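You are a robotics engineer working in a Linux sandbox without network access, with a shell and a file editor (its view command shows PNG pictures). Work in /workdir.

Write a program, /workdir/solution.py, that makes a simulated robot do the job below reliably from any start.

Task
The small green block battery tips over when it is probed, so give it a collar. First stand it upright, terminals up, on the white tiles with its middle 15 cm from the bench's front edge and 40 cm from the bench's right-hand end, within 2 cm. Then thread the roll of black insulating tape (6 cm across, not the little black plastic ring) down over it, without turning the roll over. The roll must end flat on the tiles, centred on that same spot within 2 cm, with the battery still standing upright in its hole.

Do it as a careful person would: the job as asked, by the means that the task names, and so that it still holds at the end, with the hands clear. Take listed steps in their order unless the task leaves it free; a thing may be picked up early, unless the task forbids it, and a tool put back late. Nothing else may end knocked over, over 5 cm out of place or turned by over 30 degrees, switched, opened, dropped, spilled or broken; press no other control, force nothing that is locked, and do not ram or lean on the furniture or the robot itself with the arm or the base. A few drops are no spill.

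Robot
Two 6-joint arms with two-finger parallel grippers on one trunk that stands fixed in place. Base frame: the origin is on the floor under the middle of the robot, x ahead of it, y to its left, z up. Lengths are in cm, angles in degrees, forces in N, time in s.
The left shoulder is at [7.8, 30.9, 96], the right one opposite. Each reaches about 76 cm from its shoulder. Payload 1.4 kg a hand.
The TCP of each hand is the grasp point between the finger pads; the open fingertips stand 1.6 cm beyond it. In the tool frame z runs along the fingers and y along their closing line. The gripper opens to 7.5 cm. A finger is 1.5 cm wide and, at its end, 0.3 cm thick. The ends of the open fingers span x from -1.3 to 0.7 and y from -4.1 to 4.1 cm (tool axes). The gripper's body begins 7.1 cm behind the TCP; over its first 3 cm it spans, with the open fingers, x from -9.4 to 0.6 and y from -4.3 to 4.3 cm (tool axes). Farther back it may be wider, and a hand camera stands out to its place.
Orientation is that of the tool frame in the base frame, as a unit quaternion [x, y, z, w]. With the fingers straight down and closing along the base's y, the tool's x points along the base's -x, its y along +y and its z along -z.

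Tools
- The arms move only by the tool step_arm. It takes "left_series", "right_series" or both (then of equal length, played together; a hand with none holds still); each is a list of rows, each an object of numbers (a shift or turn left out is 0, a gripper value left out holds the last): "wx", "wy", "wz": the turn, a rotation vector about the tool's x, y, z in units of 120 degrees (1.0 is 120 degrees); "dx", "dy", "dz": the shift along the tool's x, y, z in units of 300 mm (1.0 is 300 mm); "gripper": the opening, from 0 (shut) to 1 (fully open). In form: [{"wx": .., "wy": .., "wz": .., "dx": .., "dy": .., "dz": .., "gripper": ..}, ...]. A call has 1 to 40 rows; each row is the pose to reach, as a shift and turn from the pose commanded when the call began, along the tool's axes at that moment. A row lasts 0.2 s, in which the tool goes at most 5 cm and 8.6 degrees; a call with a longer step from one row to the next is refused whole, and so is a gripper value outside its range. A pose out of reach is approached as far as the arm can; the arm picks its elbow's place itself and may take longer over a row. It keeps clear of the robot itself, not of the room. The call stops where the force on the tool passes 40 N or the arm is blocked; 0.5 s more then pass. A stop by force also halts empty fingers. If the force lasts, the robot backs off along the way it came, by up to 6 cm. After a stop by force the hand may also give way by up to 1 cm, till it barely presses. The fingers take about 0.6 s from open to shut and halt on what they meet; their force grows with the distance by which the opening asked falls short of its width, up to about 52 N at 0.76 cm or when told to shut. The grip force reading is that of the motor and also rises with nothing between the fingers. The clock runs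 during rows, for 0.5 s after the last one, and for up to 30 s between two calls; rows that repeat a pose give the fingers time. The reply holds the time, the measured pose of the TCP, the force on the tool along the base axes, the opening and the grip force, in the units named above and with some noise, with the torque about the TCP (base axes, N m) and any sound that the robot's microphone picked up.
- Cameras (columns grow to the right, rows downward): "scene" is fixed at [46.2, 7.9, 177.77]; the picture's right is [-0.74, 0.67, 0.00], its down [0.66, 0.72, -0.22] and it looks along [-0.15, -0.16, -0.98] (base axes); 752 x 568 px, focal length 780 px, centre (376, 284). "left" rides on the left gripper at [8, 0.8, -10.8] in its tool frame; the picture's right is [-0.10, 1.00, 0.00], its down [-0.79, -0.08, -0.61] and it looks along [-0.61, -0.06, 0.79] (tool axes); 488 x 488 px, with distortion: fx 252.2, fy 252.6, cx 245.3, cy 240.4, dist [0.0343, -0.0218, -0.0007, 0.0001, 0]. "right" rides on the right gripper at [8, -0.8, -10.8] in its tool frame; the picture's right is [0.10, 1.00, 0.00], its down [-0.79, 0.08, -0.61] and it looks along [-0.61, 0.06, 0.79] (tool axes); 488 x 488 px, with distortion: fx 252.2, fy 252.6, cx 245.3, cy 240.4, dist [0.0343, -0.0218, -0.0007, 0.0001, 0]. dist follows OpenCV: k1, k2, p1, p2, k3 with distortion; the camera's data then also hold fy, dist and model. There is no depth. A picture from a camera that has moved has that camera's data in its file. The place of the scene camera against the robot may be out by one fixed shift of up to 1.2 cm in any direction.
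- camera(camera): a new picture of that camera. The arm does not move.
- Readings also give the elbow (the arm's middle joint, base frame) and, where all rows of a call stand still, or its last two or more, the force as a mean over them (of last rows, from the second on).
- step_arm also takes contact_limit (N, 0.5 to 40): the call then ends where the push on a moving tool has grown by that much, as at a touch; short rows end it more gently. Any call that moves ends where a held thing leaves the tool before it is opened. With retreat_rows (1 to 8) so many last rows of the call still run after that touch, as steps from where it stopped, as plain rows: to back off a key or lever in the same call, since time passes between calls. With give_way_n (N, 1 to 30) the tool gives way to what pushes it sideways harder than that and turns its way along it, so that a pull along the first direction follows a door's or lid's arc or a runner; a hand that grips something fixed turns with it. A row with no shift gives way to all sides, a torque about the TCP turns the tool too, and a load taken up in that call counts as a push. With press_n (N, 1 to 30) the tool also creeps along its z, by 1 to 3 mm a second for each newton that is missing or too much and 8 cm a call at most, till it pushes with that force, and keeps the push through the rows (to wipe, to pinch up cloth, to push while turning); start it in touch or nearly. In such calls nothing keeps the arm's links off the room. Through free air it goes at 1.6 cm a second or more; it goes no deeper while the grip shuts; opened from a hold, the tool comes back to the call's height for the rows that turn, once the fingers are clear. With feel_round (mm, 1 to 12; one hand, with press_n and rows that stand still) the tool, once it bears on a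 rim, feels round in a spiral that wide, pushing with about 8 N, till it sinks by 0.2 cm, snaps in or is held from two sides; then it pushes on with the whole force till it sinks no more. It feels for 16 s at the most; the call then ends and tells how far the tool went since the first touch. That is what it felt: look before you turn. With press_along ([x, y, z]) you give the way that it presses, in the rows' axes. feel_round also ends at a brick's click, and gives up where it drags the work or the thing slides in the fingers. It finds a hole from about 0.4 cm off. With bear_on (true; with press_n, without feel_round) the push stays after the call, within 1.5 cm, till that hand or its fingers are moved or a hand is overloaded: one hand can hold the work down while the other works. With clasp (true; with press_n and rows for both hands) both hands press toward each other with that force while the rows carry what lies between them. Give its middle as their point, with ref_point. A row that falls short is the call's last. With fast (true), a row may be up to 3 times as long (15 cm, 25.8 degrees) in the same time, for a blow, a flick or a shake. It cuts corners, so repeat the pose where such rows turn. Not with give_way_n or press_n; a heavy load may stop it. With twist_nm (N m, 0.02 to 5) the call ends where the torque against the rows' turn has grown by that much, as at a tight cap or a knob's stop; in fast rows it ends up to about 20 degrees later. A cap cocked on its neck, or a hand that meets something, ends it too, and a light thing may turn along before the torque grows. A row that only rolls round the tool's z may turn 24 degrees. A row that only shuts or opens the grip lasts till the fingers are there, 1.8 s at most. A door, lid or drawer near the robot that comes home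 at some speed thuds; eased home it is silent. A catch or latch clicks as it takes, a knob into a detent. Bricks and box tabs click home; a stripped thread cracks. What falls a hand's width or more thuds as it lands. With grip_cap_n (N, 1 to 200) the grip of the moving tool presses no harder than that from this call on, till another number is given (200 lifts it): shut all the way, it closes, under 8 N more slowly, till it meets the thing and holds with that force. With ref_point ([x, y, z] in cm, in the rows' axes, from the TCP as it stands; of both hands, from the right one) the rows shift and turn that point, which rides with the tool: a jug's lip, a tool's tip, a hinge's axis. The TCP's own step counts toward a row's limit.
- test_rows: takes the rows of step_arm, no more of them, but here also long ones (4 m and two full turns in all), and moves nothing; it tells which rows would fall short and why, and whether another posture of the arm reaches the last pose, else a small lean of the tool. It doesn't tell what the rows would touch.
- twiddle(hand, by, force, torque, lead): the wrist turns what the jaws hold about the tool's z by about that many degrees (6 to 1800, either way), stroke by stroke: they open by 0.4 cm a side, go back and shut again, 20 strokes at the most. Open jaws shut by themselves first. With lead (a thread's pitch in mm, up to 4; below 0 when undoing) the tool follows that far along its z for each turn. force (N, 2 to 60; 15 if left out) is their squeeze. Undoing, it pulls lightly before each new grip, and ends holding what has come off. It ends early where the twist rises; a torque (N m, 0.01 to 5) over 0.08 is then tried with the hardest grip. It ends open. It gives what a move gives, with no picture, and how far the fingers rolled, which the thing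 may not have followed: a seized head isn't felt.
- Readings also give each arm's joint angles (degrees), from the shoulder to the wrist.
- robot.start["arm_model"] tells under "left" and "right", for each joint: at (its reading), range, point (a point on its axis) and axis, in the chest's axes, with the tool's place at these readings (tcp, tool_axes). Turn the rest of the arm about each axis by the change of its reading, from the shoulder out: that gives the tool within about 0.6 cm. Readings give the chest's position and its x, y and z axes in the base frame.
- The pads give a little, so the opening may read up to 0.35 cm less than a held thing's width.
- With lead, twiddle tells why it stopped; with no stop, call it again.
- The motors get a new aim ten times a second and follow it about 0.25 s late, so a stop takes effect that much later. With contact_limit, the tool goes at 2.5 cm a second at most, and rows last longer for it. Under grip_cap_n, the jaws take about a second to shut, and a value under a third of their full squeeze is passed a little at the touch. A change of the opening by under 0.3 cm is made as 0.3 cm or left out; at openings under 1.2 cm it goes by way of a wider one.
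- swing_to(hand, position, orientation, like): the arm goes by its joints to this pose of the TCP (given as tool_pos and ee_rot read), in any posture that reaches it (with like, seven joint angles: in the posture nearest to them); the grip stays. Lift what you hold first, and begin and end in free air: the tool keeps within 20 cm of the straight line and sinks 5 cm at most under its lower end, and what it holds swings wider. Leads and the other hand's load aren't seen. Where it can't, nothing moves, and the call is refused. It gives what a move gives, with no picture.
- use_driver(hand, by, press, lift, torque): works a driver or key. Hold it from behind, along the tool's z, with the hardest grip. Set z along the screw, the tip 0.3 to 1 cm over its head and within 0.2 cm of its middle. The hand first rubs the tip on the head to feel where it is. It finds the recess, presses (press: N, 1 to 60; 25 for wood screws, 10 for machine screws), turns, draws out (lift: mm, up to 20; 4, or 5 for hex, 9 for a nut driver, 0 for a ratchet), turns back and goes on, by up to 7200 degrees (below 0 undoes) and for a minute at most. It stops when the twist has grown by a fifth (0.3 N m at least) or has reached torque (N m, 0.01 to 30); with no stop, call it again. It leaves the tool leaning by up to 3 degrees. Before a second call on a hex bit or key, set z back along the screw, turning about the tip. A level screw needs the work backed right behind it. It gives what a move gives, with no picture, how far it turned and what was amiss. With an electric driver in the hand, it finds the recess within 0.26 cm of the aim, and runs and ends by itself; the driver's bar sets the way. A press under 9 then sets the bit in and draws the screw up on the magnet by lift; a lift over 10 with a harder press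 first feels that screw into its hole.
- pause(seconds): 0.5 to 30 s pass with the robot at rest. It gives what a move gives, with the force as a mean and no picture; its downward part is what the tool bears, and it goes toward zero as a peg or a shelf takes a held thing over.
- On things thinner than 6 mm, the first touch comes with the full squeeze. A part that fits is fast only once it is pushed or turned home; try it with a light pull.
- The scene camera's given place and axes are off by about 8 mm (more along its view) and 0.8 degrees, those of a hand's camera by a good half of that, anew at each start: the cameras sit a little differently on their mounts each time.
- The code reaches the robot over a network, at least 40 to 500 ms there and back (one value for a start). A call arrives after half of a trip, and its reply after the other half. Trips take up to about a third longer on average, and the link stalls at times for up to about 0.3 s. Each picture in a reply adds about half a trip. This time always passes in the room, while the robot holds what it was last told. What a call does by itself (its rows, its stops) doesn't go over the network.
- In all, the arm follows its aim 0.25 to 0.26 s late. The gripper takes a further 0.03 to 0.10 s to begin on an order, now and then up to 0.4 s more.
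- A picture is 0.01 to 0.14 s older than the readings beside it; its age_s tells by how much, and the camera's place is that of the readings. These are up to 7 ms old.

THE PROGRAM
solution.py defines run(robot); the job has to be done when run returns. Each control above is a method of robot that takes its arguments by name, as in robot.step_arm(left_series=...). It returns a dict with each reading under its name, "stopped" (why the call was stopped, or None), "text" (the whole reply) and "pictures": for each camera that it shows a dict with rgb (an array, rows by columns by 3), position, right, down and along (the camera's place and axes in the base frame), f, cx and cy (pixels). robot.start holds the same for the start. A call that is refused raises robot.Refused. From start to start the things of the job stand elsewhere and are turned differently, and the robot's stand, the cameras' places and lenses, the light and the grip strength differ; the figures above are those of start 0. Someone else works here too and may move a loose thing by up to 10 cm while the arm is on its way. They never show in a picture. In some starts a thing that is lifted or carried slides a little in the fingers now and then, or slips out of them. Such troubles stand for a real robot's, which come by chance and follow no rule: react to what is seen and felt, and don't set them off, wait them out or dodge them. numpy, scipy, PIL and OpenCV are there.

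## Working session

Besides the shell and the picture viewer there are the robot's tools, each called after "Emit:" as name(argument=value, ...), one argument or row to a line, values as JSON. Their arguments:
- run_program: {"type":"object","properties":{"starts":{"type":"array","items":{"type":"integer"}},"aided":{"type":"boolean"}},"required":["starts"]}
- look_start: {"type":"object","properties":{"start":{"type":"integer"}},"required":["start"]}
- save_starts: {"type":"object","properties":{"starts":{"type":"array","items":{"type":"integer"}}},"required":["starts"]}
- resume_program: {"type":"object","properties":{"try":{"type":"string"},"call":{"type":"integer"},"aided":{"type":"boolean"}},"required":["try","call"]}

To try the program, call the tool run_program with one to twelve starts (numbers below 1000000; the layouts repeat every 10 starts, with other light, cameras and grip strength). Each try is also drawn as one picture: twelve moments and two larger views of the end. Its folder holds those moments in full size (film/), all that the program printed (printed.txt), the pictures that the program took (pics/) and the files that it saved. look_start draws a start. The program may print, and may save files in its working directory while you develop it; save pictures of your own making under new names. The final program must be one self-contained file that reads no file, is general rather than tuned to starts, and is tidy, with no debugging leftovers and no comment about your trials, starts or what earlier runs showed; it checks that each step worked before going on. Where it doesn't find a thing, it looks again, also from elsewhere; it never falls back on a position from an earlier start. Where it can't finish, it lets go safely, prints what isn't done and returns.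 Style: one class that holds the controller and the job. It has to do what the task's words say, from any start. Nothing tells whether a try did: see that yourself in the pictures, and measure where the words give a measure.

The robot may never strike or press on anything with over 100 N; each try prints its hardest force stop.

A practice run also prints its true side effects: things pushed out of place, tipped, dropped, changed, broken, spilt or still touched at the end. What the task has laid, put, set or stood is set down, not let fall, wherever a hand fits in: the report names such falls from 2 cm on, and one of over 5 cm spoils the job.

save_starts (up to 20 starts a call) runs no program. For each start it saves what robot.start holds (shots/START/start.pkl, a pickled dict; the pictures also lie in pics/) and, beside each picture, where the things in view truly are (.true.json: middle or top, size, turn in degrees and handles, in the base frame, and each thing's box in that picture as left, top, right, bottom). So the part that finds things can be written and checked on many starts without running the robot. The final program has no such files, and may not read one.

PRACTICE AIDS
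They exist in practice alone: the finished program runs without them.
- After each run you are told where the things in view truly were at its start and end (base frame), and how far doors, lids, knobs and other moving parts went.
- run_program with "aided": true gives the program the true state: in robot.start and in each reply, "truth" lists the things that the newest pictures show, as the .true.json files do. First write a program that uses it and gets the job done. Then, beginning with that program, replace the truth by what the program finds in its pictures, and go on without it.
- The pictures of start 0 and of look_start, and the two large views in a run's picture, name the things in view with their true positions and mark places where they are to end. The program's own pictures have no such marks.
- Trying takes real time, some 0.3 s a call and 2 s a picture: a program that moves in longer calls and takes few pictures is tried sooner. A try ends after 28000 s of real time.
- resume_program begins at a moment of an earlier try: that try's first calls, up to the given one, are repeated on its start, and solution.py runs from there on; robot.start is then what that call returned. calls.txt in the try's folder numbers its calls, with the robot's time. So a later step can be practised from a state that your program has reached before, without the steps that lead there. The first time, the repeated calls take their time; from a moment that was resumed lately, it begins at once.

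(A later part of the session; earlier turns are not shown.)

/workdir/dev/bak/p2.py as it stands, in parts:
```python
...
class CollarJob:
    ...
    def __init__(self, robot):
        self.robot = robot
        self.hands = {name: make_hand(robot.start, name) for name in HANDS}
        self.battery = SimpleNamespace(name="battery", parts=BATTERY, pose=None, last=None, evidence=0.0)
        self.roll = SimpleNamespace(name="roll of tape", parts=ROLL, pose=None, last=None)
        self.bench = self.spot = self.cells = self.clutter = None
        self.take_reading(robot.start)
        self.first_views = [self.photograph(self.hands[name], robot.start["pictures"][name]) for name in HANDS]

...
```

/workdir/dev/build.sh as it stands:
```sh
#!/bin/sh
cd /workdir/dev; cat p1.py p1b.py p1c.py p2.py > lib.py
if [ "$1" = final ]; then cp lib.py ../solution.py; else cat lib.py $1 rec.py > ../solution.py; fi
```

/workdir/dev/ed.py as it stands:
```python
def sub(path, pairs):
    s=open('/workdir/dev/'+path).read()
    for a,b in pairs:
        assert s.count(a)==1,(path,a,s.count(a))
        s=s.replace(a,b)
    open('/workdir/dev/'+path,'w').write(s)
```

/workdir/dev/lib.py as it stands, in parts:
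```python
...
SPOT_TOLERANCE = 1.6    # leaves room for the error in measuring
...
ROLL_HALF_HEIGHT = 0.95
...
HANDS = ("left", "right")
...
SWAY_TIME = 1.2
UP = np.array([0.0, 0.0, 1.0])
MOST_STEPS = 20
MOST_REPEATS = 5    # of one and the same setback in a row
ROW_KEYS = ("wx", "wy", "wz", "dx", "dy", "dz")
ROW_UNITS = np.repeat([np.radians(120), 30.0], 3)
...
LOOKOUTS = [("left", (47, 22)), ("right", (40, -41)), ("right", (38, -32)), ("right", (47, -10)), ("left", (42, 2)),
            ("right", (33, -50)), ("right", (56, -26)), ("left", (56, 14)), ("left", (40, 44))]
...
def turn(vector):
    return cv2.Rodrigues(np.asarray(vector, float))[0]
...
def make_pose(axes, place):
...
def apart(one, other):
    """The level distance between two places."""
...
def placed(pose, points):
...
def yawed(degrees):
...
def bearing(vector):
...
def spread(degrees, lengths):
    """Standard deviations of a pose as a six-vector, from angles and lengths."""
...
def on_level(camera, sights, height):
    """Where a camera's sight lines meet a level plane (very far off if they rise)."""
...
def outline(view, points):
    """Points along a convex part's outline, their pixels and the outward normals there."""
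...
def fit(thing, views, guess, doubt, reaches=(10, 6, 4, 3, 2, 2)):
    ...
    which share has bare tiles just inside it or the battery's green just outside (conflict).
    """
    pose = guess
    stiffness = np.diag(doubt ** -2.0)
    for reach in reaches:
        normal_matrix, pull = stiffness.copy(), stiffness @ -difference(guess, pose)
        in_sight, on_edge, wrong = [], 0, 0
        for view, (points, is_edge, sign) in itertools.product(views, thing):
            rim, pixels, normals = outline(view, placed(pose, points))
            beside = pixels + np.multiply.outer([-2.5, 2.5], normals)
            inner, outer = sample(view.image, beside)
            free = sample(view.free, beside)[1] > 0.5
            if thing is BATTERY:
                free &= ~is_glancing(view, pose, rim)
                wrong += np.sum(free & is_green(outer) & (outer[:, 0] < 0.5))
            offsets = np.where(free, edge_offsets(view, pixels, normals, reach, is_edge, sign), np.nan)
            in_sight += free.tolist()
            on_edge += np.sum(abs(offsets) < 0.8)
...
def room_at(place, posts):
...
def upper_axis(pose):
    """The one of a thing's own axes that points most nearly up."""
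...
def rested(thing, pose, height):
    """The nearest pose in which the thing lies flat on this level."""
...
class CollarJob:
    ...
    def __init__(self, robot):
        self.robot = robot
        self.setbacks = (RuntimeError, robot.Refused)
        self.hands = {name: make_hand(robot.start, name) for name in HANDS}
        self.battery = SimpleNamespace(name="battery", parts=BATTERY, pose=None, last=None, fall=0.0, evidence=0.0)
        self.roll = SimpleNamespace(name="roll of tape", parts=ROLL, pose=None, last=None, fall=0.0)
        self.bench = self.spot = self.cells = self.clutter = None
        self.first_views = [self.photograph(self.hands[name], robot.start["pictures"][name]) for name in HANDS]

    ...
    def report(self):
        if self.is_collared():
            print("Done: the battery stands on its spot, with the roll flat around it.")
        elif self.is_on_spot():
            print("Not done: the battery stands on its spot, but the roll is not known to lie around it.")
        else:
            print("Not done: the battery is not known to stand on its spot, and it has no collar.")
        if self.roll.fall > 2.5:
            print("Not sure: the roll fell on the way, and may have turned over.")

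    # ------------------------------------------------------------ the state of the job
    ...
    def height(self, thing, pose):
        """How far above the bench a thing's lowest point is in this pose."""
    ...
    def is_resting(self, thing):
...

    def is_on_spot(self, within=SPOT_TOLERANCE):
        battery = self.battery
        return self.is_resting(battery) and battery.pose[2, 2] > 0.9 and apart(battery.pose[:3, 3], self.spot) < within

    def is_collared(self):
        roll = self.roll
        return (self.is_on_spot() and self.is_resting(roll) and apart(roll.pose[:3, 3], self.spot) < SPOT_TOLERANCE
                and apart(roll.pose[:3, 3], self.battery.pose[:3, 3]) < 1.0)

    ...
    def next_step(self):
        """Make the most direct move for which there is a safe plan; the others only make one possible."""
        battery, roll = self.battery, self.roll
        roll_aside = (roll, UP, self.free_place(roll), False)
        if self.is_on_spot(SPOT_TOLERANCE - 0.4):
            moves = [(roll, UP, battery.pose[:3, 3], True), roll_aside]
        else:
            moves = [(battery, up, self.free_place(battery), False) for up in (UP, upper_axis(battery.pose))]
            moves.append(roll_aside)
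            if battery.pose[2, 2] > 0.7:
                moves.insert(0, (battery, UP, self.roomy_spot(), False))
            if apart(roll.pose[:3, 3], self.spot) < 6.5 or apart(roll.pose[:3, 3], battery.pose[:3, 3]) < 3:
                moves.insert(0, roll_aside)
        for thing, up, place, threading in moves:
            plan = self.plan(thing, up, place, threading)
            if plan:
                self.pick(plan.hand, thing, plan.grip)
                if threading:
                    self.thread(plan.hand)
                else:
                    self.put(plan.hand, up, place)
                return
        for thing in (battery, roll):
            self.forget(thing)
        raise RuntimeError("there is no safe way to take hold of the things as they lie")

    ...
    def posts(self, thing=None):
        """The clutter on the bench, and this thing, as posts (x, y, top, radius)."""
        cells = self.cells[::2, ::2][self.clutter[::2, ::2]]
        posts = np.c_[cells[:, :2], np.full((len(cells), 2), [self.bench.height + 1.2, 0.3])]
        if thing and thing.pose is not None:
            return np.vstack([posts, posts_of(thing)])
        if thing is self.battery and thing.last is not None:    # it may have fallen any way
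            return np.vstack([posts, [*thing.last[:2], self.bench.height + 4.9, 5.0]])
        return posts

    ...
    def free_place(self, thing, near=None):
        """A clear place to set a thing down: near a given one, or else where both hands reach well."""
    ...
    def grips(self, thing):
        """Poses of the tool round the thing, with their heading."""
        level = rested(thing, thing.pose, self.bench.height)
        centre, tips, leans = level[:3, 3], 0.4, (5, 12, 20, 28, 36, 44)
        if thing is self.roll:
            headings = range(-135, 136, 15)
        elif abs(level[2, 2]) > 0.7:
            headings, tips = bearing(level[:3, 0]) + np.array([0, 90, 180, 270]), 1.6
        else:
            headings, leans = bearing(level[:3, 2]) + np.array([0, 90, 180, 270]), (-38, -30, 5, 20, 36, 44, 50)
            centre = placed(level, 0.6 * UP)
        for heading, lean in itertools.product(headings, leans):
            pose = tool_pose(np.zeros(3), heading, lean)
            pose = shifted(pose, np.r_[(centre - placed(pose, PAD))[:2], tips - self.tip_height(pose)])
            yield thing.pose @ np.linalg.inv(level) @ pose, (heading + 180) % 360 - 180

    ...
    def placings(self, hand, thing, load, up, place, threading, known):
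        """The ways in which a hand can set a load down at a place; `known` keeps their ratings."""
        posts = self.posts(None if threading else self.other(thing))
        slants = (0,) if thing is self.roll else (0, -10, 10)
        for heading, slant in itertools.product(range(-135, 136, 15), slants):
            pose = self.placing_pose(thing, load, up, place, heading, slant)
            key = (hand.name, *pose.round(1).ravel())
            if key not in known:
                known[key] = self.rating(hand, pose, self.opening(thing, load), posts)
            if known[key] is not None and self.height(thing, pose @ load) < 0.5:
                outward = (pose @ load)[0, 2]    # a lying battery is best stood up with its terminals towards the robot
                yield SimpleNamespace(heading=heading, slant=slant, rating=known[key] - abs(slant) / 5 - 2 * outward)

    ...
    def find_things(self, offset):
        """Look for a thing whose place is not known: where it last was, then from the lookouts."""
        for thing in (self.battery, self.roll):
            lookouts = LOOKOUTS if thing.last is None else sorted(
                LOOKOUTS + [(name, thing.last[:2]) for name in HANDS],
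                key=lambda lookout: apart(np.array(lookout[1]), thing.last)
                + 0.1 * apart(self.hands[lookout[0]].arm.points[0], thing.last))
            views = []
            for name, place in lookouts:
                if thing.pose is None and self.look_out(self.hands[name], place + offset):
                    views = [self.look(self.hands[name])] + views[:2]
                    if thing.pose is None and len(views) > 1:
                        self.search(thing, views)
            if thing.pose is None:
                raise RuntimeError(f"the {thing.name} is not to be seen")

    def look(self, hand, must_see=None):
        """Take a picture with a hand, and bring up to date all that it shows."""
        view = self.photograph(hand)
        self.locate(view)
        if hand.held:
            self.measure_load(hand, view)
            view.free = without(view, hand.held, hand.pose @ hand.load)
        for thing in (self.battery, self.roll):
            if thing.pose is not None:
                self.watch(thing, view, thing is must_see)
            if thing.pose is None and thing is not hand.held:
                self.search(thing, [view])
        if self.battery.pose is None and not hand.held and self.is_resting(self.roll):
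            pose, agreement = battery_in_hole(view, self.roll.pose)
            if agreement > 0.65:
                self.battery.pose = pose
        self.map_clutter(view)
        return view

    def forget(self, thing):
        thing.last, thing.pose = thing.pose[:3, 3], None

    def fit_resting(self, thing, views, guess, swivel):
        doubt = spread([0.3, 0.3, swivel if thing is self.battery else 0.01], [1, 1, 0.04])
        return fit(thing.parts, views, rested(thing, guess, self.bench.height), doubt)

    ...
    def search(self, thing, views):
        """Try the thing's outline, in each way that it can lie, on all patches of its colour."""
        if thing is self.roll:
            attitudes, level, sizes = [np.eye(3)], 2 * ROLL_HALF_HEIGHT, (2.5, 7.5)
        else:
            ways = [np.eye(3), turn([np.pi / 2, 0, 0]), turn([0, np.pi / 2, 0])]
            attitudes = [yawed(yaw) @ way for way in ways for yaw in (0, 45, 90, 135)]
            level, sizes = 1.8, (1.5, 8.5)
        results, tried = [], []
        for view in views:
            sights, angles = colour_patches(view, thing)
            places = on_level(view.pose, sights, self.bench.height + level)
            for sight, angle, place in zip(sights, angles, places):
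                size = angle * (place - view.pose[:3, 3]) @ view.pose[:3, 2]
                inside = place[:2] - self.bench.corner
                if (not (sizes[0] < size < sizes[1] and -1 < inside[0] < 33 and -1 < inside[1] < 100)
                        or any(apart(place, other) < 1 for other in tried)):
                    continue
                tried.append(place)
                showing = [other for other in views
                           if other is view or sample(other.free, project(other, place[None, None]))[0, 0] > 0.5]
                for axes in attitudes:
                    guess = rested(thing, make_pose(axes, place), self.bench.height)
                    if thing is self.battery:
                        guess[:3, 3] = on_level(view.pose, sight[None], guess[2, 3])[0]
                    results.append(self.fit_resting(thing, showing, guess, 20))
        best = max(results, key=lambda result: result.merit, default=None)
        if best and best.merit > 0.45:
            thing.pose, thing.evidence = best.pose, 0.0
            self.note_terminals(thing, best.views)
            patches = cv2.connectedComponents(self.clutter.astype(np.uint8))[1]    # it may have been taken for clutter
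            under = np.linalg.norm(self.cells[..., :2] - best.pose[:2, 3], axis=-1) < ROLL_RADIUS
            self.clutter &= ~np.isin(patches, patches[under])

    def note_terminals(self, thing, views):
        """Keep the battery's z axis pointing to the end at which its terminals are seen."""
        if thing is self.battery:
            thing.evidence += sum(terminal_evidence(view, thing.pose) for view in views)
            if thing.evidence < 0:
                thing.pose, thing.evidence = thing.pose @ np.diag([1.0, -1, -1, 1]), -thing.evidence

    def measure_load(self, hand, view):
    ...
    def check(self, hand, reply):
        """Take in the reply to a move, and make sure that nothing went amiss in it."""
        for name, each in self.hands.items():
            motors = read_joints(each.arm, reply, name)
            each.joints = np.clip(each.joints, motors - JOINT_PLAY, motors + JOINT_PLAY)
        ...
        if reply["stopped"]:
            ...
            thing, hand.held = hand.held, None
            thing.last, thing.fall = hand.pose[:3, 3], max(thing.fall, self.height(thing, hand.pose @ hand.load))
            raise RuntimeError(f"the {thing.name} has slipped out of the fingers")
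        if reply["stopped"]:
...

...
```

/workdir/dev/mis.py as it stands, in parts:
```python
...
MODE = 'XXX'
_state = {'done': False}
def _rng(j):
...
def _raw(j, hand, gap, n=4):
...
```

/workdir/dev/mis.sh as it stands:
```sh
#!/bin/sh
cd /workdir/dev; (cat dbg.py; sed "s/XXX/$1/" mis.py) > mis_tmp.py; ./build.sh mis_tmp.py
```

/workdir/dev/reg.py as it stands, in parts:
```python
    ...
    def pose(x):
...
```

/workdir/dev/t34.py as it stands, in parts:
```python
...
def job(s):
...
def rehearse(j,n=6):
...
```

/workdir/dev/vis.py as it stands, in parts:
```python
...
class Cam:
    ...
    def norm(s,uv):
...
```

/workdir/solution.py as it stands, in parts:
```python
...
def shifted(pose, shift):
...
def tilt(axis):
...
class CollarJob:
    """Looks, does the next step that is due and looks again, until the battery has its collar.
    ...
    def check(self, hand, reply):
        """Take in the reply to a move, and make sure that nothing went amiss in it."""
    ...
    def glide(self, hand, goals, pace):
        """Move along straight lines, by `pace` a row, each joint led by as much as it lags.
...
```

```bash
cd /workdir/dev; python3 - <<'E'
from ed import sub
sub('p1.py',[
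('''UP = np.array([0.0, 0.0, 1.0])
''','''UP = np.array([0.0, 0.0, 1.0])
SIDES = np.array([[1.0, 0, 0], [-1, 0, 0], [0, 1, 0], [0, -1, 0]])
END_FOR_END = np.diag([1.0, -1, -1, 1])
'''),
('''            rim, pixels, normals = outline(view, placed(pose, points))
''','''            near_end = np.copysign(1, (view.pose - pose)[:3, 3] @ pose[:3, 2])
            rim, pixels, normals = outline(view, placed(pose, points * [1, 1, near_end]))
'''),
])
sub('p2.py',[
('''pose=None, last=None, fall=0.0, evidence=0.0)''','''pose=None, last=None, evidence=0.0)'''),
('''pose=None, last=None, fall=0.0)''','''pose=None, last=None, tumbled=False)'''),
('''        if self.roll.fall > 2.5:
            print("Not sure: the roll fell on the way, and may have turned over.")
''','''        if self.roll.tumbled:
            print("Not sure: the roll tumbled on the way, and its top was told only from where it came to rest.")
'''),
('''    def is_on_spot(self, within=SPOT_TOLERANCE):
        battery = self.battery
        return self.is_resting(battery) and battery.pose[2, 2] > 0.9 and apart(battery.pose[:3, 3], self.spot) < within

    def is_collared(self):
        roll = self.roll
        return (self.is_on_spot() and self.is_resting(roll) and apart(roll.pose[:3, 3], self.spot) < SPOT_TOLERANCE
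''','''    def is_upright(self, thing):
        return self.is_resting(thing) and thing.pose[2, 2] > 0.9

    def has_fallen(self, thing):
        """Whether it was last known well above the bench, from where it can tumble."""
        return thing.last is not None and self.height(thing, thing.last) > 3

    def is_on_spot(self, within=SPOT_TOLERANCE):
        return self.is_upright(self.battery) and apart(self.battery.pose[:3, 3], self.spot) < within

    def is_collared(self):
        roll = self.roll
        return (self.is_on_spot() and self.is_upright(roll) and apart(roll.pose[:3, 3], self.spot) < SPOT_TOLERANCE
'''),
('''        if self.is_on_spot(SPOT_TOLERANCE - 0.4):
''','''        if roll.pose[2, 2] < 0.7:    # from upside down it takes two moves, by way of its edge
            ups = SIDES if roll.pose[2, 2] < -0.7 else [UP]
            moves = [(roll, up, self.free_place(roll), False) for up in (*ups, upper_axis(roll.pose))]
        elif self.is_on_spot(SPOT_TOLERANCE - 0.4):
'''),
('[*thing.last[:2], self.bench.height + 4.9, 5.0]','[*thing.last[:2, 3], self.bench.height + 4.9, 5.0]'),
('''        centre, tips, leans = level[:3, 3], 0.4, (5, 12, 20, 28, 36, 44)
        if thing is self.roll:
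            headings = range(-135, 136, 15)
        elif abs(level[2, 2]) > 0.7:
            headings, tips = bearing(level[:3, 0]) + np.array([0, 90, 180, 270]), 1.6
        else:
            headings, leans = bearing(level[:3, 2]) + np.array([0, 90, 180, 270]), (-38, -30, 5, 20, 36, 44, 50)
            centre = placed(level, 0.6 * UP)
''','''        centre, tips = level[:3, 3], 0.4
        leans = (5, 12, 20, 28, 36, 44) if level[2, 2] > 0.7 else (-46, -38, -30, 5, 20, 36, 44, 50)
        if thing is self.roll and abs(level[2, 2]) > 0.7:
            headings = range(-135, 136, 15)
        elif thing is self.roll:
            headings, centre, tips = bearing(level[:3, 2]) + np.array([0, 180]), placed(level, 0.4 * UP), 2.1
        elif abs(level[2, 2]) > 0.7:
            headings, tips = bearing(level[:3, 0]) + np.array([0, 90, 180, 270]), 1.6
        else:
            headings, centre = bearing(level[:3, 2]) + np.array([0, 90, 180, 270]), placed(level, 0.6 * UP)
'''),
('slants = (0,) if thing is self.roll else (0, -10, 10)','slants = (0,) if threading else (0, -10, 10)'),
('# a lying battery is best stood up with its terminals towards the robot','# a thing on its side is best stood up with its top towards the robot'),
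('''            lookouts = LOOKOUTS if thing.last is None else sorted(
                LOOKOUTS + [(name, thing.last[:2]) for name in HANDS],
                key=lambda lookout: apart(np.array(lookout[1]), thing.last)
                + 0.1 * apart(self.hands[lookout[0]].arm.points[0], thing.last))
''','''            lookouts = LOOKOUTS if thing.last is None else sorted(
                LOOKOUTS + [(name, thing.last[:2, 3]) for name in HANDS],
                key=lambda lookout: apart(np.array(lookout[1]), thing.last[:2, 3])
                + 0.1 * apart(self.hands[lookout[0]].arm.points[0], thing.last[:2, 3]))
'''),
('not hand.held and self.is_resting(self.roll):','not hand.held and self.is_upright(self.roll):'),
('thing.last, thing.pose = thing.pose[:3, 3], None','thing.last, thing.pose = thing.pose, None'),
('''        doubt = spread([0.3, 0.3, swivel if thing is self.battery else 0.01], [1, 1, 0.04])
''','''        looks_round = thing is self.roll and abs(guess[2, 2]) > 0.7
        doubt = spread([0.3, 0.3, 0.01 if looks_round else swivel], [1, 1, 0.04])
'''),
('''        if thing is self.roll:
            attitudes, level, sizes = [np.eye(3)], 2 * ROLL_HALF_HEIGHT, (2.5, 7.5)
        else:
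            ways = [np.eye(3), turn([np.pi / 2, 0, 0]), turn([0, np.pi / 2, 0])]
            attitudes = [yawed(yaw) @ way for way in ways for yaw in (0, 45, 90, 135)]
            level, sizes = 1.8, (1.5, 8.5)
''','''        ways = [np.eye(3), turn([np.pi / 2, 0, 0]), turn([0, np.pi / 2, 0])]
        if thing is self.roll:
            attitudes, patch, sizes = ways[:1], ROLL_HALF_HEIGHT * UP, (2.5, 7.5)
            if thing.tumbled or self.has_fallen(thing):
                attitudes += [yawed(yaw) @ ways[1] for yaw in range(0, 360, 30)]
        else:
            attitudes = [yawed(yaw) @ way for way in ways for yaw in (0, 45, 90, 135)]
            patch, sizes = np.zeros(3), (1.5, 8.5)
'''),
('places = on_level(view.pose, sights, self.bench.height + level)','places = on_level(view.pose, sights, self.bench.height + 2 * ROLL_HALF_HEIGHT)'),
('''                    if thing is self.battery:
                        guess[:3, 3] = on_level(view.pose, sight[None], guess[2, 3])[0]
''','''                    guess[:3, 3] = on_level(view.pose, sight[None], placed(guess, patch)[2])[0] - axes @ patch
'''),
('''            thing.pose, thing.evidence = best.pose, 0.0
            self.note_terminals(thing, best.views)
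''','''            thing.pose, thing.evidence = best.pose, 0.0
            self.note_terminals(thing, best.views)
            if thing is self.roll and thing.last is not None:
                self.note_tumble()
'''),
('''thing.pose @ np.diag([1.0, -1, -1, 1]), -thing.evidence
''','''thing.pose @ END_FOR_END, -thing.evidence

    def note_tumble(self):
        """Keep the roll's z axis pointing to its top. Its faces look alike, so this goes by where it is found again."""
        roll, fallen = self.roll, self.has_fallen(self.roll)
        top, place = roll.last[:3, 2], roll.pose[:3, 3]
        if abs(top @ roll.pose[:3, 2]) < 0.35:    # onto its edge or off it: it tips the way that it goes
            way = place - (self.spot if fallen else roll.last[:3, 3])
            top, roll.tumbled = np.cross(np.cross(UP, way), top), True
        elif fallen and apart(place, roll.last[:3, 3]) > 5:    # it gets that far only by a somersault
            top, roll.tumbled = -top, True
        if top @ roll.pose[:3, 2] < 0:
            roll.pose = roll.pose @ END_FOR_END
'''),
('''            thing.last, thing.fall = hand.pose[:3, 3], max(thing.fall, self.height(thing, hand.pose @ hand.load))
''','''            thing.last = hand.pose @ hand.load
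'''),
])
E
./build.sh dbg.py; awk 'length>120' lib.py; cat t34.py
```

```text
# kinematic rehearsal: t34.py mode count
from lib import *
import os,pickle,sys,copy,time
from collections import Counter
np.set_printoptions(precision=1,suppress=True,linewidth=200)
J=pickle.load(open('layouts.pkl','rb'))
def job(s):
    d=copy.deepcopy(J[s]);j=CollarJob.__new__(CollarJob)
    j.hands,j.bench,j.spot,j.cells,j.clutter=d['hands'],d['bench'],d['spot'],d['cells'],d['clutter']
    j.battery=SimpleNamespace(name='battery',parts=BATTERY,pose=d['b'],last=None,evidence=1);j.roll=SimpleNamespace(name='roll',parts=ROLL,pose=d['r'],last=None)
    j.story=[]
    for h in j.hands.values(): h.arm.limits[2,0]=np.radians(float(os.environ.get('E',34)))
    def pick(hand,thing,grip):
        hand.pose=grip;hand.held=thing;hand.load=np.linalg.inv(grip)@thing.pose;thing.pose=None
        j.story.append(f"{hand.name[0]}{thing.name[0].upper()}{desc(grip)}")
    def put(hand,up,place,*a):
        p=j.best_placing(hand,up,place,*a);hand.pose=j.placing_pose(hand.held,hand.load,up,place,p.heading,p.slant)
        hand.held.pose=rested(hand.held,hand.pose@hand.load,j.bench.height);hand.held=None;j.story[-1]+='>'+desc(hand.pose)+str((place-j.spot)[:2])
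    j.pick=pick;j.put=put;j.thread=lambda h:put(h,UP,j.battery.pose[:3,3],True)
    return j
def desc(p):
    h=bearing(p[:3,1]@yawed(90));z=p[:3,2]@yawed(h);return f"(e{min(max(np.degrees(inverse(a,shifted(p,UP*8))[0][2]) for a in ARMS),99):.0f} {h:.0f},{np.degrees(np.arctan2(z[0],-z[2])):.0f})"
ARMS=[h.arm for h in J[0]['hands'].values()]
def rehearse(j,n=6):
    for k in range(n):
        if j.is_collared(): return 'ok',k
        try: j.next_step()
        except RuntimeError as e: return str(e)[:25],k
    return 'loop',n
if __name__=='__main__':
    mode,N=sys.argv[1],int(sys.argv[2]);rng=np.random.default_rng(int(sys.argv[3]) if len(sys.argv)>3 else 0);C=Counter()
    for n in range(N):
        s=n%10;j=job(s);posts=j.posts()
        while 1:
            a=rng.uniform(0,360);sh=yawed(a)[:,0]*rng.uniform(6,10)
            if mode=='plain': t=j.battery;P=t.pose;break
            if mode=='roll':
                j.battery.pose=rested(j.battery,make_pose(yawed(rng.uniform(0,180)),j.spot),j.bench.height);t=j.roll;P=shifted(J[s]['r'],sh);r=3.6
            elif mode=='bat': t=j.battery;P=shifted(J[s]['b'],sh);r=2.1
            else:
                t=j.battery;u=rng.choice([0,1,1,rng.uniform()]);way=turn([np.pi/2,0,0]) if rng.uniform()<.6 else turn([0,np.pi/2,0])
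                if mode=='flip': way=turn([np.pi,0,0])
                P=rested(t,make_pose(yawed(a)@way,J[s]['b'][:3,3]*(1-u)+u*j.spot+yawed(a)@way@UP*3),j.bench.height);r=3
            if room_at(P[:3,3],j.posts(j.other(t)))>r and P[0,3]>j.bench.corner[0]+r-.5: break
        t.pose=P;t0=time.time();res=rehearse(j);C[res]+=1
        if res[0]!='ok' or len(sys.argv)>4: print(s,P[:3,3],(P[:3,3]-j.spot)[:2],'z->%.0f'%bearing(P[:3,2]),res,j.story,'%.0fs'%(time.time()-t0),flush=True)
    print(C)
```

```bash
cd /workdir/dev; cat > t56.py <<'E'
from t34 import *
mode,N=sys.argv[1],int(sys.argv[2]);rng=np.random.default_rng(int(sys.argv[3]));C=Counter()
for n in range(N):
    s=n%10;j=job(s);t=j.roll;t.tumbled=True
    j.battery.pose=rested(j.battery,make_pose(yawed(rng.uniform(0,180)),j.spot),j.bench.height)
    while 1:
        a=rng.uniform(0,360)
        if mode=='edge': P=make_pose(yawed(a)@turn([0,np.pi/2,0]),j.spot+yawed(a)[:,0]*2.6)
        else: P=make_pose(END_FOR_END[:3,:3],j.spot+yawed(a)[:,0]*rng.uniform(7,11))
        P=rested(t,P,j.bench.height)
        if room_at(P[:3,3],j.posts())>3.3 and P[0,3]>j.bench.corner[0]+3: break
    t.pose=P;t0=time.time();res=rehearse(j);C[res]+=1
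    print(s,(P[:3,3]-j.spot)[:2],res,j.story,'%.0fs'%(time.time()-t0),flush=True)
print(C)
E
(OMP_NUM_THREADS=1 timeout 560 python3 t56.py edge 14 1 > o1.txt 2>&1 &  OMP_NUM_THREADS=1 timeout 560 python3 t56.py over 10 1 > o2.txt 2>&1; wait); cat o1.txt o2.txt | cut -c1-230
```

```text
0 [ 2.5 -0.8] ('ok', 3) ['lR(e66 -18,44)>(e54 -105,44)[-9.  -5.2]', 'rR(e99 75,50)>(e93 135,-40)[-9.  -5.2]', 'rR(e99 30,36)>(e60 30,36)[0. 0.]'] 9s
1 [ 2.5 -0.8] ('ok', 3) ['rR(e20 -18,20)>(e60 120,20)[-9.   3.8]', 'lR(e99 -60,50)>(e70 60,-40)[-9.   3.8]', 'rR(e80 30,20)>(e58 30,20)[0. 0.]'] 8s
2 [-2.3  1.2] ('ok', 2) ['rR(e99 152,-46)>(e99 60,44)[-9.   9.2]', 'rR(e92 45,20)>(e86 45,20)[0. 0.]'] 4s
3 [-2.2  1.4] ('ok', 3) ['lR(e76 -33,36)>(e83 -15,36)[-9.  -4.9]', 'rR(e98 -15,50)>(e75 -75,-40)[-9.  -4.9]', 'rR(e99 30,36)>(e61 30,36)[0. 0.]'] 6s
4 [2.6 0.4] ('ok', 3) ['rR(e65 10,36)>(e56 105,36)[-9.   9.1]', 'lR(e99 -75,50)>(e72 75,-40)[-9.   9.1]', 'rR(e79 30,28)>(e65 30,28)[0. 0.]'] 5s
5 [-2.5 -0.6] ('ok', 2) ['lR(e99 14,50)>(e69 60,-40)[-9.   9.2]', 'rR(e79 30,20)>(e69 30,20)[0. 0.]'] 4s
6 [ 0.6 -2.5] ('ok', 2) ['rR(e51 -76,-46)>(e99 30,44)[-9.   4.6]', 'rR(e79 30,20)>(e59 30,20)[0. 0.]'] 4s
7 [-2.5  0.7] ('ok', 2) ['rR(e99 -17,50)>(e94 -75,-40)[-9.  -4.3]', 'lR(e73 -45,20)>(e44 -45,20)[0. 0.]'] 4s
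8 [-2.1  1.5] ('ok', 2) ['lR(e99 -35,50)>(e89 60,-40)[-9.   4.3]', 'lR(e92 -45,20)>(e60 -45,20)[0. 0.]'] 3s
9 [-0.2  2.6] ('ok', 2) ['lR(e80 -86,50)>(e62 60,-30)[-9.  -4.9]', 'rR(e99 30,28)>(e63 30,28)[0. 0.]'] 3s
0 [-2.6  0.2] ('ok', 2) ['rR(e92 -5,50)>(e75 -75,-40)[-9.  -5.2]', 'rR(e99 30,36)>(e60 30,36)[0. 0.]'] 5s
1 [ 2.5 -0.6] ('ok', 3) ['rR(e20 -14,20)>(e60 120,20)[-9.   3.8]', 'lR(e99 -60,50)>(e70 60,-40)[-9.   3.8]', 'rR(e80 30,20)>(e58 30,20)[0. 0.]'] 7s
2 [-2.5 -0.7] ('ok', 2) ['lR(e99 -165,-46)>(e99 -60,44)[-9.   9.2]', 'rR(e92 45,20)>(e86 45,20)[0. 0.]'] 6s
3 [1.4 2.2] ('ok', 4) ['rR(e55 58,44)>(e67 105,44)[-9.  -4.9]', 'lR(e45 -75,20)>(e58 -30,20)[-9.  -4.9]', 'rR(e96 150,-46)>(e99 45,44)[-9.  -4.9]', 'rR(e99 30,36)>(e61 30,36)[0. 0.]'] 16s
Counter({('ok', 2): 8, ('ok', 3): 5, ('ok', 4): 1})
0 [ 7.2 -2.3] ('ok', 4) ['rR(e64 15,50)>(e69 -60,-41)[-9.  -5.2]', 'rR(e45 -60,20)>(e69 0,20)[-9.  -5.2]', 'rR(e99 0,50)>(e75 -75,-40)[-9.  -5.2]', 'rR(e99 30,36)>(e60 30,36)[0. 0.]'] 25s
1 [-3.3  8. ] ('ok', 3) ['lR(e99 0,44)>(e67 60,-46)[-9.   3.8]', 'rR(e99 60,50)>(e99 135,-40)[-9.   3.8]', 'rR(e80 30,20)>(e58 30,20)[0. 0.]'] 18s
2 [-7.7  5. ] ('ok', 3) ['lR(e99 -15,44)>(e82 42,-37)[-9.   9.2]', 'rR(e99 45,50)>(e99 135,-40)[-9.   9.2]', 'rR(e92 45,20)>(e86 45,20)[0. 0.]'] 23s
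3 [ 0.2 -9.2] ('ok', 4) ['rR(e92 15,44)>(e64 -60,-47)[-9.  -4.9]', 'lR(e44 -60,20)>(e58 -30,20)[-9.  -4.9]', 'rR(e96 150,-46)>(e99 45,44)[-9.  -4.9]', 'rR(e99 30,36)>(e61 30,36)[0. 0.]'] 28s
4 [ 2. -8.] ('ok', 3) ['rR(e94 30,44)>(e99 -75,-50)[-9.   9.1]', 'lR(e99 -75,50)>(e72 75,-40)[-9.   9.1]', 'rR(e79 30,28)>(e65 30,28)[0. 0.]'] 17s
5 [5.7 6.4] ('ok', 3) ['lR(e74 0,44)>(e66 60,-46)[-9.   9.2]', 'rR(e99 60,50)>(e99 135,-40)[-9.   9.2]', 'rR(e79 30,20)>(e69 30,20)[0. 0.]'] 19s
6 [-0.8 10. ] ('ok', 3) ['lR(e98 0,44)>(e66 60,-46)[-9.   4.6]', 'rR(e99 60,50)>(e99 135,-40)[-9.   4.6]', 'rR(e79 30,20)>(e59 30,20)[0. 0.]'] 18s
7 [-10.9   1. ] ('ok', 3) ['rR(e99 15,44)>(e86 -60,-47)[-9.  -4.3]', 'lR(e99 -60,50)>(e99 -135,-30)[-9.  -4.3]', 'lR(e73 -45,20)>(e44 -45,20)[0. 0.]'] 21s
8 [-1.4 -9.1] ('ok', 3) ['lR(e99 0,44)>(e87 60,-46)[-9.   4.3]', 'rR(e99 60,50)>(e99 135,-40)[-9.   4.3]', 'lR(e92 -45,20)>(e60 -45,20)[0. 0.]'] 22s
9 [5.8 9.2] ('ok', 3) ['lR(e93 -30,44)>(e97 60,-50)[-9.  -4.9]', 'rR(e99 60,50)>(e99 135,-40)[-9.  -4.9]', 'rR(e99 30,28)>(e63 30,28)[0. 0.]'] 16s
Counter({('ok', 3): 8, ('ok', 4): 2})
```

```bash
cd /workdir/dev; cat >> mis.py <<'E'
_carry2 = CollarJob.carry
def _drop_on(self, hand, goal):
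    if MODE == 'dropT' and hand.held is self.roll and _state.setdefault('n', 0) < DROPS and self.is_on_spot() and apart((goal @ hand.load)[:3, 3], self.battery.pose[:3, 3]) < 1:
        rng = _state.setdefault('rng', _rng(self)); _state['n'] += 1
        way = (hand.pose @ hand.load - goal @ hand.load)[:3, 3] * [1, 1, 0]; way /= np.linalg.norm(way)
        d = rng.uniform(0.2, 4.6)
        _carry2(self, hand, shifted(goal, way * d))
        print(f'staged: roll let fall {d:.1f} short of the battery')
        _raw(self, hand, 6.7, 3)
        held, hand.held = hand.held, None
        self.glide(hand, [shifted(hand.pose, -way * min(d, 1.2))], 1.6)
        hand.held = held
        self.check(hand, _raw(self, hand, 0))
    _carry2(self, hand, goal)
DROPS = 1
CollarJob.carry = _drop_on
def _truth(j):
    for n, k, r in j.robot.log[::-1]:
        for t in r.get('truth') or []:
            if t['name'] == 'insulating tape': return t
_nt = CollarJob.note_tumble
def _note(self):
    _nt(self); t = _truth(self); r = self.roll
    if r.tumbled or self.has_fallen(r):
        print(f"  refound: went {apart(r.pose[:3,3], r.last[:3,3]):.1f}, from spot {apart(r.pose[:3,3], self.spot):.1f}, believed {tilt(r.pose[:3,2]):.0f}, true {t and t['tilt']}")
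CollarJob.note_tumble = _note
E
./mis.sh dropT; python3 -c "import ast;ast.parse(open('/workdir/solution.py').read())"
```

```text
(no output)
```

Emit:
run_program(
  starts=[510,511,513,514,515,516,517,519],
  aided=true,
)

```text
start 510: the program ran to its end; ended at 249 s after 120 calls; force stops 0; side effects: none; picture: runs/027_start510/film.png
truly, at the start (base frame, cm): green block battery middle [45.4, 1.9, 82.0], turned 59.0 degrees; tiled bench top [83.8, 35.5, 79.6], turned -90.0 degrees; insulating tape middle [43.2, -19.6, 80.5], turned -95.0 degrees; black plastic ring middle [56.6, 7.4, 80.0], turned -90.0 degrees; black test lead middle [68.8, -20.8, 79.9]
truly, at the end (base frame, cm): green block battery middle [54.7, 0.9, 82.0], turned 61.0 degrees; tiled bench top [83.8, 35.5, 79.6], turned -90.0 degrees; insulating tape middle [54.7, 1.0, 80.5], turned -20.0 degrees
truly, parts that move: multimeter range dial turns from -120 (shut) to 80 (open) degrees: 0 at the start, 0 to 0 on the way, 0 at the end; multimeter zero knob turns from -90 (shut) to 90 (open) degrees: -60 at the start, -60 to -60 on the way, -60 at the end
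staged: roll let fall 4.1 short of the battery
Setback: the roll of tape has slipped out of the fingers.
  refound: went 3.1, from spot 6.0, believed 90, true 90
Done: the battery stands on its spot, with the roll flat around it.
Not sure: the roll tumbled on the way, and its top was told only from where it came to rest.

start 511: the program ran to its end; ended at 318 s after 150 calls; force stops 0; side effects: none; picture: runs/027_start511/film.png
truly, at the start (base frame, cm): green block battery middle [43.3, 22.8, 82.0], turned -79.0 degrees; insulating tape middle [56.6, 4.9, 80.5], turned 99.0 degrees; black plastic ring middle [51.6, 29.6, 80.0], turned -90.0 degrees; black test probe middle [63.3, 5.1, 80.2], turned 91.0 degrees
truly, at the end (base frame, cm): green block battery middle [49.8, -4.3, 82.0], turned -120.0 degrees; tiled bench top [78.8, 30.5, 79.6], turned -90.0 degrees; insulating tape middle [49.8, -4.3, 80.5], turned -42.0 degrees; black plastic ring middle [51.6, 29.6, 80.0], turned -90.0 degrees; black test lead middle [63.8, -25.8, 79.9]; blue test lead middle [66.5, -26.3, 79.9]
truly, parts that move: multimeter range dial turns from -120 (shut) to 80 (open) degrees: 0 at the start, 0 to 0 on the way, 0 at the end; multimeter zero knob turns from -90 (shut) to 90 (open) degrees: -60 at the start, -60 to -60 on the way, -60 at the end
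Setback: the roll of tape is no longer as it was.
staged: roll let fall 2.9 short of the battery
Setback: the roll of tape has slipped out of the fingers.
  refound: went 2.4, from spot 3.5, believed 90, true 90
Done: the battery stands on its spot, with the roll flat around it.
Not sure: the roll tumbled on the way, and its top was told only from where it came to rest.

start 513: the program ran to its end; ended at 417 s after 194 calls; force stops 0; side effects: none; picture: runs/027_start513/film.png
truly, at the start (base frame, cm): green block battery middle [42.6, 25.2, 82.0], turned -49.0 degrees; insulating tape middle [53.0, -13.5, 80.5], turned 96.0 degrees; black plastic ring middle [49.8, 22.0, 80.0], turned -90.0 degrees
truly, at the end (base frame, cm): green block battery middle [54.5, 0.8, 82.0], turned -45.0 degrees; tiled bench top [83.8, 35.5, 79.6], turned -90.0 degrees; insulating tape middle [54.5, 0.8, 80.5], turned -90.0 degrees; black plastic ring middle [49.8, 22.0, 80.0], turned -90.0 degrees
truly, parts that move: multimeter range dial turns from -120 (shut) to 80 (open) degrees: 0 at the start, 0 to 0 on the way, 0 at the end; multimeter zero knob turns from -90 (shut) to 90 (open) degrees: -60 at the start, -60 to -60 on the way, -60 at the end; desoldering pump plunger slides from 0 (shut) to 85 (open) mm: -0 at the start, -0 to -0 on the way, -0 at the end
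staged: roll let fall 2.1 short of the battery
Setback: the roll of tape has slipped out of the fingers.
  refound: went 7.1, from spot 8.1, believed 180, true 180
Done: the battery stands on its spot, with the roll flat around it.
Not sure: the roll tumbled on the way, and its top was told only from where it came to rest.

start 514: the program ran to its end; ended at 368 s after 170 calls; force stops 0; side effects: none; picture: runs/027_start514/film.png
truly, at the start (base frame, cm): green block battery middle [51.9, 15.5, 82.0], turned -53.0 degrees; tiled bench top [83.8, 25.5, 79.6], turned -90.0 degrees; insulating tape middle [46.6, -4.1, 80.5], turned -75.0 degrees; black test probe middle [68.3, 0.1, 80.2], turned 91.0 degrees; black plastic ring middle [56.6, 22.6, 80.0], turned -90.0 degrees
truly, at the end (base frame, cm): green block battery middle [55.5, -9.1, 82.0], turned -74.0 degrees; tiled bench top [83.8, 25.5, 79.6], turned -90.0 degrees; insulating tape middle [55.6, -9.0, 80.5], turned -123.0 degrees; black plastic ring middle [56.6, 22.6, 80.0], turned -90.0 degrees
truly, parts that move: multimeter range dial turns from -120 (shut) to 80 (open) degrees: 0 at the start, 0 to 0 on the way, 0 at the end
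staged: roll let fall 0.9 short of the battery
Setback: the roll of tape has slipped out of the fingers.
  refound: went 6.4, from spot 6.5, believed 180, true 180
  refound: went 6.7, from spot 9.7, believed 180, true 180
Setback: the roll of tape is no longer as it was.
Setback: the roll of tape slid in the fingers as it was lifted.
Done: the battery stands on its spot, with the roll flat around it.
Not sure: the roll tumbled on the way, and its top was told only from where it came to rest.

start 515: the program ran to its end; ended at 294 s after 152 calls; force stops 0; side effects: none; picture: runs/027_start515/film.png
truly, at the start (base frame, cm): green block battery middle [51.4, 10.5, 82.0], turned -84.0 degrees; tiled bench top [78.8, 25.5, 79.6], turned -90.0 degrees; insulating tape middle [45.2, 6.8, 80.5], turned 72.0 degrees; black plastic ring middle [51.6, 30.3, 80.0], turned -90.0 degrees; black test probe middle [63.3, 0.1, 80.2], turned 91.0 degrees
truly, at the end (base frame, cm): green block battery middle [50.1, -9.3, 82.0], turned -120.0 degrees; tiled bench top [78.8, 25.5, 79.6], turned -90.0 degrees; insulating tape middle [50.2, -9.3, 80.5], turned -89.0 degrees; black plastic ring middle [51.6, 30.3, 80.0], turned -90.0 degrees; black test lead middle [63.8, -30.8, 79.9]; blue test lead middle [66.5, -31.3, 79.9]
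truly, parts that move: multimeter range dial turns from -120 (shut) to 80 (open) degrees: 0 at the start, 0 to 0 on the way, 0 at the end; multimeter zero knob turns from -90 (shut) to 90 (open) degrees: -60 at the start, -60 to -60 on the way, -60 at the end
Setback: the roll of tape is no longer as it was.
staged: roll let fall 1.5 short of the battery
Setback: the roll of tape has slipped out of the fingers.
  refound: went 7.0, from spot 6.8, believed 180, true 180
Done: the battery stands on its spot, with the roll flat around it.
Not sure: the roll tumbled on the way, and its top was told only from where it came to rest.

start 516: the program ran to its end; ended at 293 s after 151 calls; force stops 0; side effects: none; picture: runs/027_start516/film.png
truly, at the start (base frame, cm): green block battery middle [45.4, 27.3, 82.0], turned -85.0 degrees; insulating tape middle [41.7, 9.0, 80.5], turned 104.0 degrees; black plastic ring middle [51.6, 31.7, 80.0], turned -90.0 degrees; black test probe middle [63.3, 5.1, 80.2], turned 91.0 degrees
truly, at the end (base frame, cm): green block battery middle [50.0, -4.6, 82.0], turned -124.0 degrees; tiled bench top [78.8, 30.5, 79.6], turned -90.0 degrees; insulating tape middle [50.1, -4.5, 80.5], turned -75.0 degrees; black plastic ring middle [51.6, 31.7, 80.0], turned -90.0 degrees; black test lead middle [63.8, -25.8, 79.9]; blue test lead middle [66.5, -26.3, 79.9]
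truly, parts that move: multimeter range dial turns from -120 (shut) to 80 (open) degrees: 0 at the start, 0 to 0 on the way, 0 at the end; multimeter zero knob turns from -90 (shut) to 90 (open) degrees: -60 at the start, -60 to -60 on the way, -60 at the end
Setback: the roll of tape is no longer as it was.
staged: roll let fall 0.6 short of the battery
Setback: the roll of tape has slipped out of the fingers.
  refound: went 6.2, from spot 6.2, believed 180, true 180
  refound: went 2.2, from spot 12.2, believed 90, true 90
Done: the battery stands on its spot, with the roll flat around it.
Not sure: the roll tumbled on the way, and its top was told only from where it came to rest.

start 517: the program ran to its end; ended at 223 s after 116 calls; force stops 0; side effects: none; picture: runs/027_start517/film.png
truly, at the start (base frame, cm): green block battery middle [56.0, 4.5, 82.0], turned 17.0 degrees; tiled bench top [78.8, 35.5, 79.6], turned -90.0 degrees; insulating tape middle [54.6, -11.6, 80.5], turned 153.0 degrees; black plastic ring middle [51.6, 16.0, 80.0], turned -90.0 degrees; black test probe middle [63.3, 10.1, 80.2], turned 91.0 degrees; black test lead middle [63.8, -20.8, 79.9]; red test probe middle [66.9, 8.6, 80.2], turned 87.0 degrees; blue test lead middle [66.5, -21.3, 79.9]
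truly, at the end (base frame, cm): green block battery middle [49.8, 0.8, 82.0], turned 30.0 degrees; insulating tape middle [49.9, 0.7, 80.5], turned 119.0 degrees; black plastic ring middle [51.6, 16.0, 80.0], turned -90.0 degrees; black test lead middle [63.8, -20.8, 79.9]
truly, parts that move: multimeter range dial turns from -120 (shut) to 80 (open) degrees: 0 at the start, 0 to 0 on the way, 0 at the end; multimeter zero knob turns from -90 (shut) to 90 (open) degrees: -60 at the start, -60 to -60 on the way, -60 at the end; desoldering pump plunger slides from 0 (shut) to 85 (open) mm: -0 at the start, -0 to -0 on the way, -0 at the end; red long-nose pliers handle turns from 0 (shut) to 18 (open) degrees: 18 at the start, 18 to 18 on the way, 18 at the end
staged: roll let fall 4.5 short of the battery
Setback: the roll of tape has slipped out of the fingers.
  refound: went 1.8, from spot 5.0, believed 0, true 0
Done: the battery stands on its spot, with the roll flat around it.

start 519: the program ran to its end; ended at 174 s after 94 calls; force stops 0; side effects: none; picture: runs/027_start519/film.png
truly, at the start (base frame, cm): green block battery middle [45.2, 32.5, 82.0], turned 127.0 degrees; tiled bench top [78.8, 35.5, 79.6], turned -90.0 degrees; insulating tape middle [44.2, 9.0, 80.5], turned 102.0 degrees; black plastic ring middle [51.6, 36.5, 80.0], turned -90.0 degrees; black test probe middle [63.3, 10.1, 80.2], turned 91.0 degrees
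truly, at the end (base frame, cm): green block battery middle [49.9, 1.0, 82.0], turned 135.0 degrees; tiled bench top [78.8, 35.5, 79.6], turned -90.0 degrees; insulating tape middle [49.9, 1.0, 80.5], turned 107.0 degrees; black plastic ring middle [51.6, 36.5, 80.0], turned -90.0 degrees; black test lead middle [63.8, -20.8, 79.9]
truly, parts that move: multimeter range dial turns from -120 (shut) to 80 (open) degrees: 0 at the start, 0 to 0 on the way, 0 at the end
Setback: the roll of tape has slipped out of the fingers.
  refound: went 1.8, from spot 7.7, believed 0, true 0
Done: the battery stands on its spot, with the roll flat around it.
```

```bash
cd /workdir/dev; cut -c1-150 ../runs/027_start516/trace.txt | grep -v settle | sed -n '22,52p'; python3 audit.py 027 | cut -c1-220
```

```text
[67] look r n5 d0.13/0.2 B [ 0.14 -0.17  2.27] t0 y74 R [-6.07  1.18  0.98] t180 y0
[72] look l n2 d0.10/1.3 B [ 0.59 -0.54  2.27] t0 y73 R [-5.89  1.2   0.94] t180 y0
[75] look l n3 d0.24/0.3 B [ 0.59 -0.54  2.27] t0 y73 R [-6.02  1.15  0.97] t180 y-0
[77] look l n2 d0.04/0.1 B [ 0.59 -0.54  2.27] t0 y73 R [-6.08  1.08  0.97] t180 y-0
[80] look l n2 d0.13/0.2 B [ 0.59 -0.54  2.27] t0 y73 R held [-6.01  1.11  2.16] t178.2 in[ 0.37 -0.01  1.21]
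[80] pick left roll of tape h0 l44 gap 6.09
[81] carry miss [0.04 0.07 1.22]
[82] look l n4 d0.04/1.0 B [ 0.47 -0.6   2.26] t0 y58 R held [-8.83  4.35  4.62] t93.9 in[ 0.47 -0.03  0.91]
[84] look l n3 d0.06/0.0 B [ 0.46 -0.61  2.24] t0 y56 R held [-8.88  4.26  3.73] t90.6 in[ 0.47 -0.02  0.91]
[86] look l n3 d0.04/0.1 B [ 0.45 -0.6   2.23] t0 y56 R held [-9.    4.22  3.24] t89.5 in[ 0.49 -0.03  0.9 ]
[90] look l n4 d0.17/0.1 B [ 0.46 -0.62  2.27] t0 y56 R [-10.92   5.33   3.11] t90 y149
[95] look r n3 d0.19/0.4 B [ 0.54 -0.55  2.21] t0 y55 R [-10.86   5.33   3.09] t90 y149
[100] look r n2 d0.21/0.1 B [ 0.46 -0.58  2.26] t0 y55 R [-10.85   5.33   3.09] t90 y149
[102] look r n1 d0.05/0.3 B [ 0.57 -0.46  2.24] t0 y56 R [-10.87   5.38   3.11] t90 y150
[105] look r n2 d0.06/0.1 B [ 0.48 -0.55  2.26] t0 y55 R held [-11.17   5.27   4.17] t89.3 in[-0.14  0.02  1.22]
[105] pick right roll of tape h59 l50 gap 6.1
[106] carry miss [-0.15 -0.1   1.74]
[107] look r n4 d0.36/0.9 B [ 0.47 -0.63  2.25] t0 y55 R held [-9.15  4.36  2.42] t0.8 in[-0.15  0.02  1.23]
[109] look r n3 d0.02/0.0 B [ 0.47 -0.64  2.28] t0 y55 R held [-9.14  4.4   1.7 ] t0.7 in[-0.15  0.02  1.23]
[111] look r n3 d0.01/0.1 B [ 0.47 -0.62  2.28] t0 y55 R held [-9.07  4.25  0.98] t0.1 in[-0.15  0.02  1.23]
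[115] look r n5 d0.11/0.1 B [ 0.45 -0.63  2.27] t0 y55 R [-9.07  4.24  0.96] t0 y-135
[118] look r n5 d0.27/0.7 B [ 0.46 -0.6   2.26] t0 y55 R [-9.05  4.26  0.94] t0 y-135
[121] look r n4 d0.05/0.1 B [ 0.46 -0.58  2.27] t0 y55 R [-9.03  4.28  0.93] t0 y-135
[123] look r n4 d0.02/0.1 B [ 0.46 -0.58  2.27] t0 y55 R [-9.03  4.28  0.94] t0 y-135
[126] look r n4 d0.06/0.1 B [ 0.46 -0.58  2.27] t0 y55 R held [-9.22  4.    2.06] t0.7 in[-0.04  0.01  0.94]
[126] pick right roll of tape h30 l20 gap 5.97
[127] carry miss [ 0.01 -0.06 -0.25]
[128] look r n5 d0.13/0.3 B [ 0.47 -0.64  2.27] t0 y55 R held [ 0.53 -0.56  6.41] t0.7 in[-0.08  0.02  1.22]
[130] look r n5 d0.06/0.0 B [ 0.47 -0.64  2.27] t0 y55 R held [ 0.53 -0.63  6.53] t0.4 in[-0.08  0.02  1.22]
[135] look r n5 d0.03/0.0 B [ 0.47 -0.62  2.27] t0 y55 R held [ 0.29 -0.58  5.62] t0.5 in[-0.08  0.02  1.22]
[137] look r n5 d0.03/0.1 B [ 0.47 -0.63  2.27] t0 y55 R held [ 0.4  -0.6   5.75] t0.2 in[-0.08  0.02  1.22]
510 121 [-0.1  0.1  0.1] [] ['65:B[ 0.6  1.2 -0. ]', '69:B[ 0.6  1.2 -0. ]']
511 151 [-0.1  0.1 -0.2] ['41:R moved 5.7'] []
513 195 [ 0.   0.  -0.2] ['56:R lost', '185:R slid 1.0@1.2', '187:R slid 0.6@1.0'] ['149:B[ 0.6  0.3 -0. ]', '153:B[ 0.6  0.3 -0. ]', '185:Rh[-0.6 -0.4  0.3]']
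514 171 [ 0.1  0.  -0.2] ['27:B slid 0.3@2.8', '64:R moved 6.6', '79:R slid at lift 0.9', '136:B moved 0.5'] ['136:B[-0.6 -0.2 -0.1]']
515 153 [ 0.1 -0.  -0.4] ['42:R moved 7.4', '108:R slid 0.5@2.9'] []
516 152 [-0.  -0.2  0. ] ['41:R moved 9.2', '41:R lost', '66:B moved 0.5', '81:R slid 0.3@4.6'] ['66:B[-0.3  0.4 -0. ]']
517 117 [-0.1 -0.5  0.1] [] []
519 95 [ 0.   0.  -0.1] [] []
```

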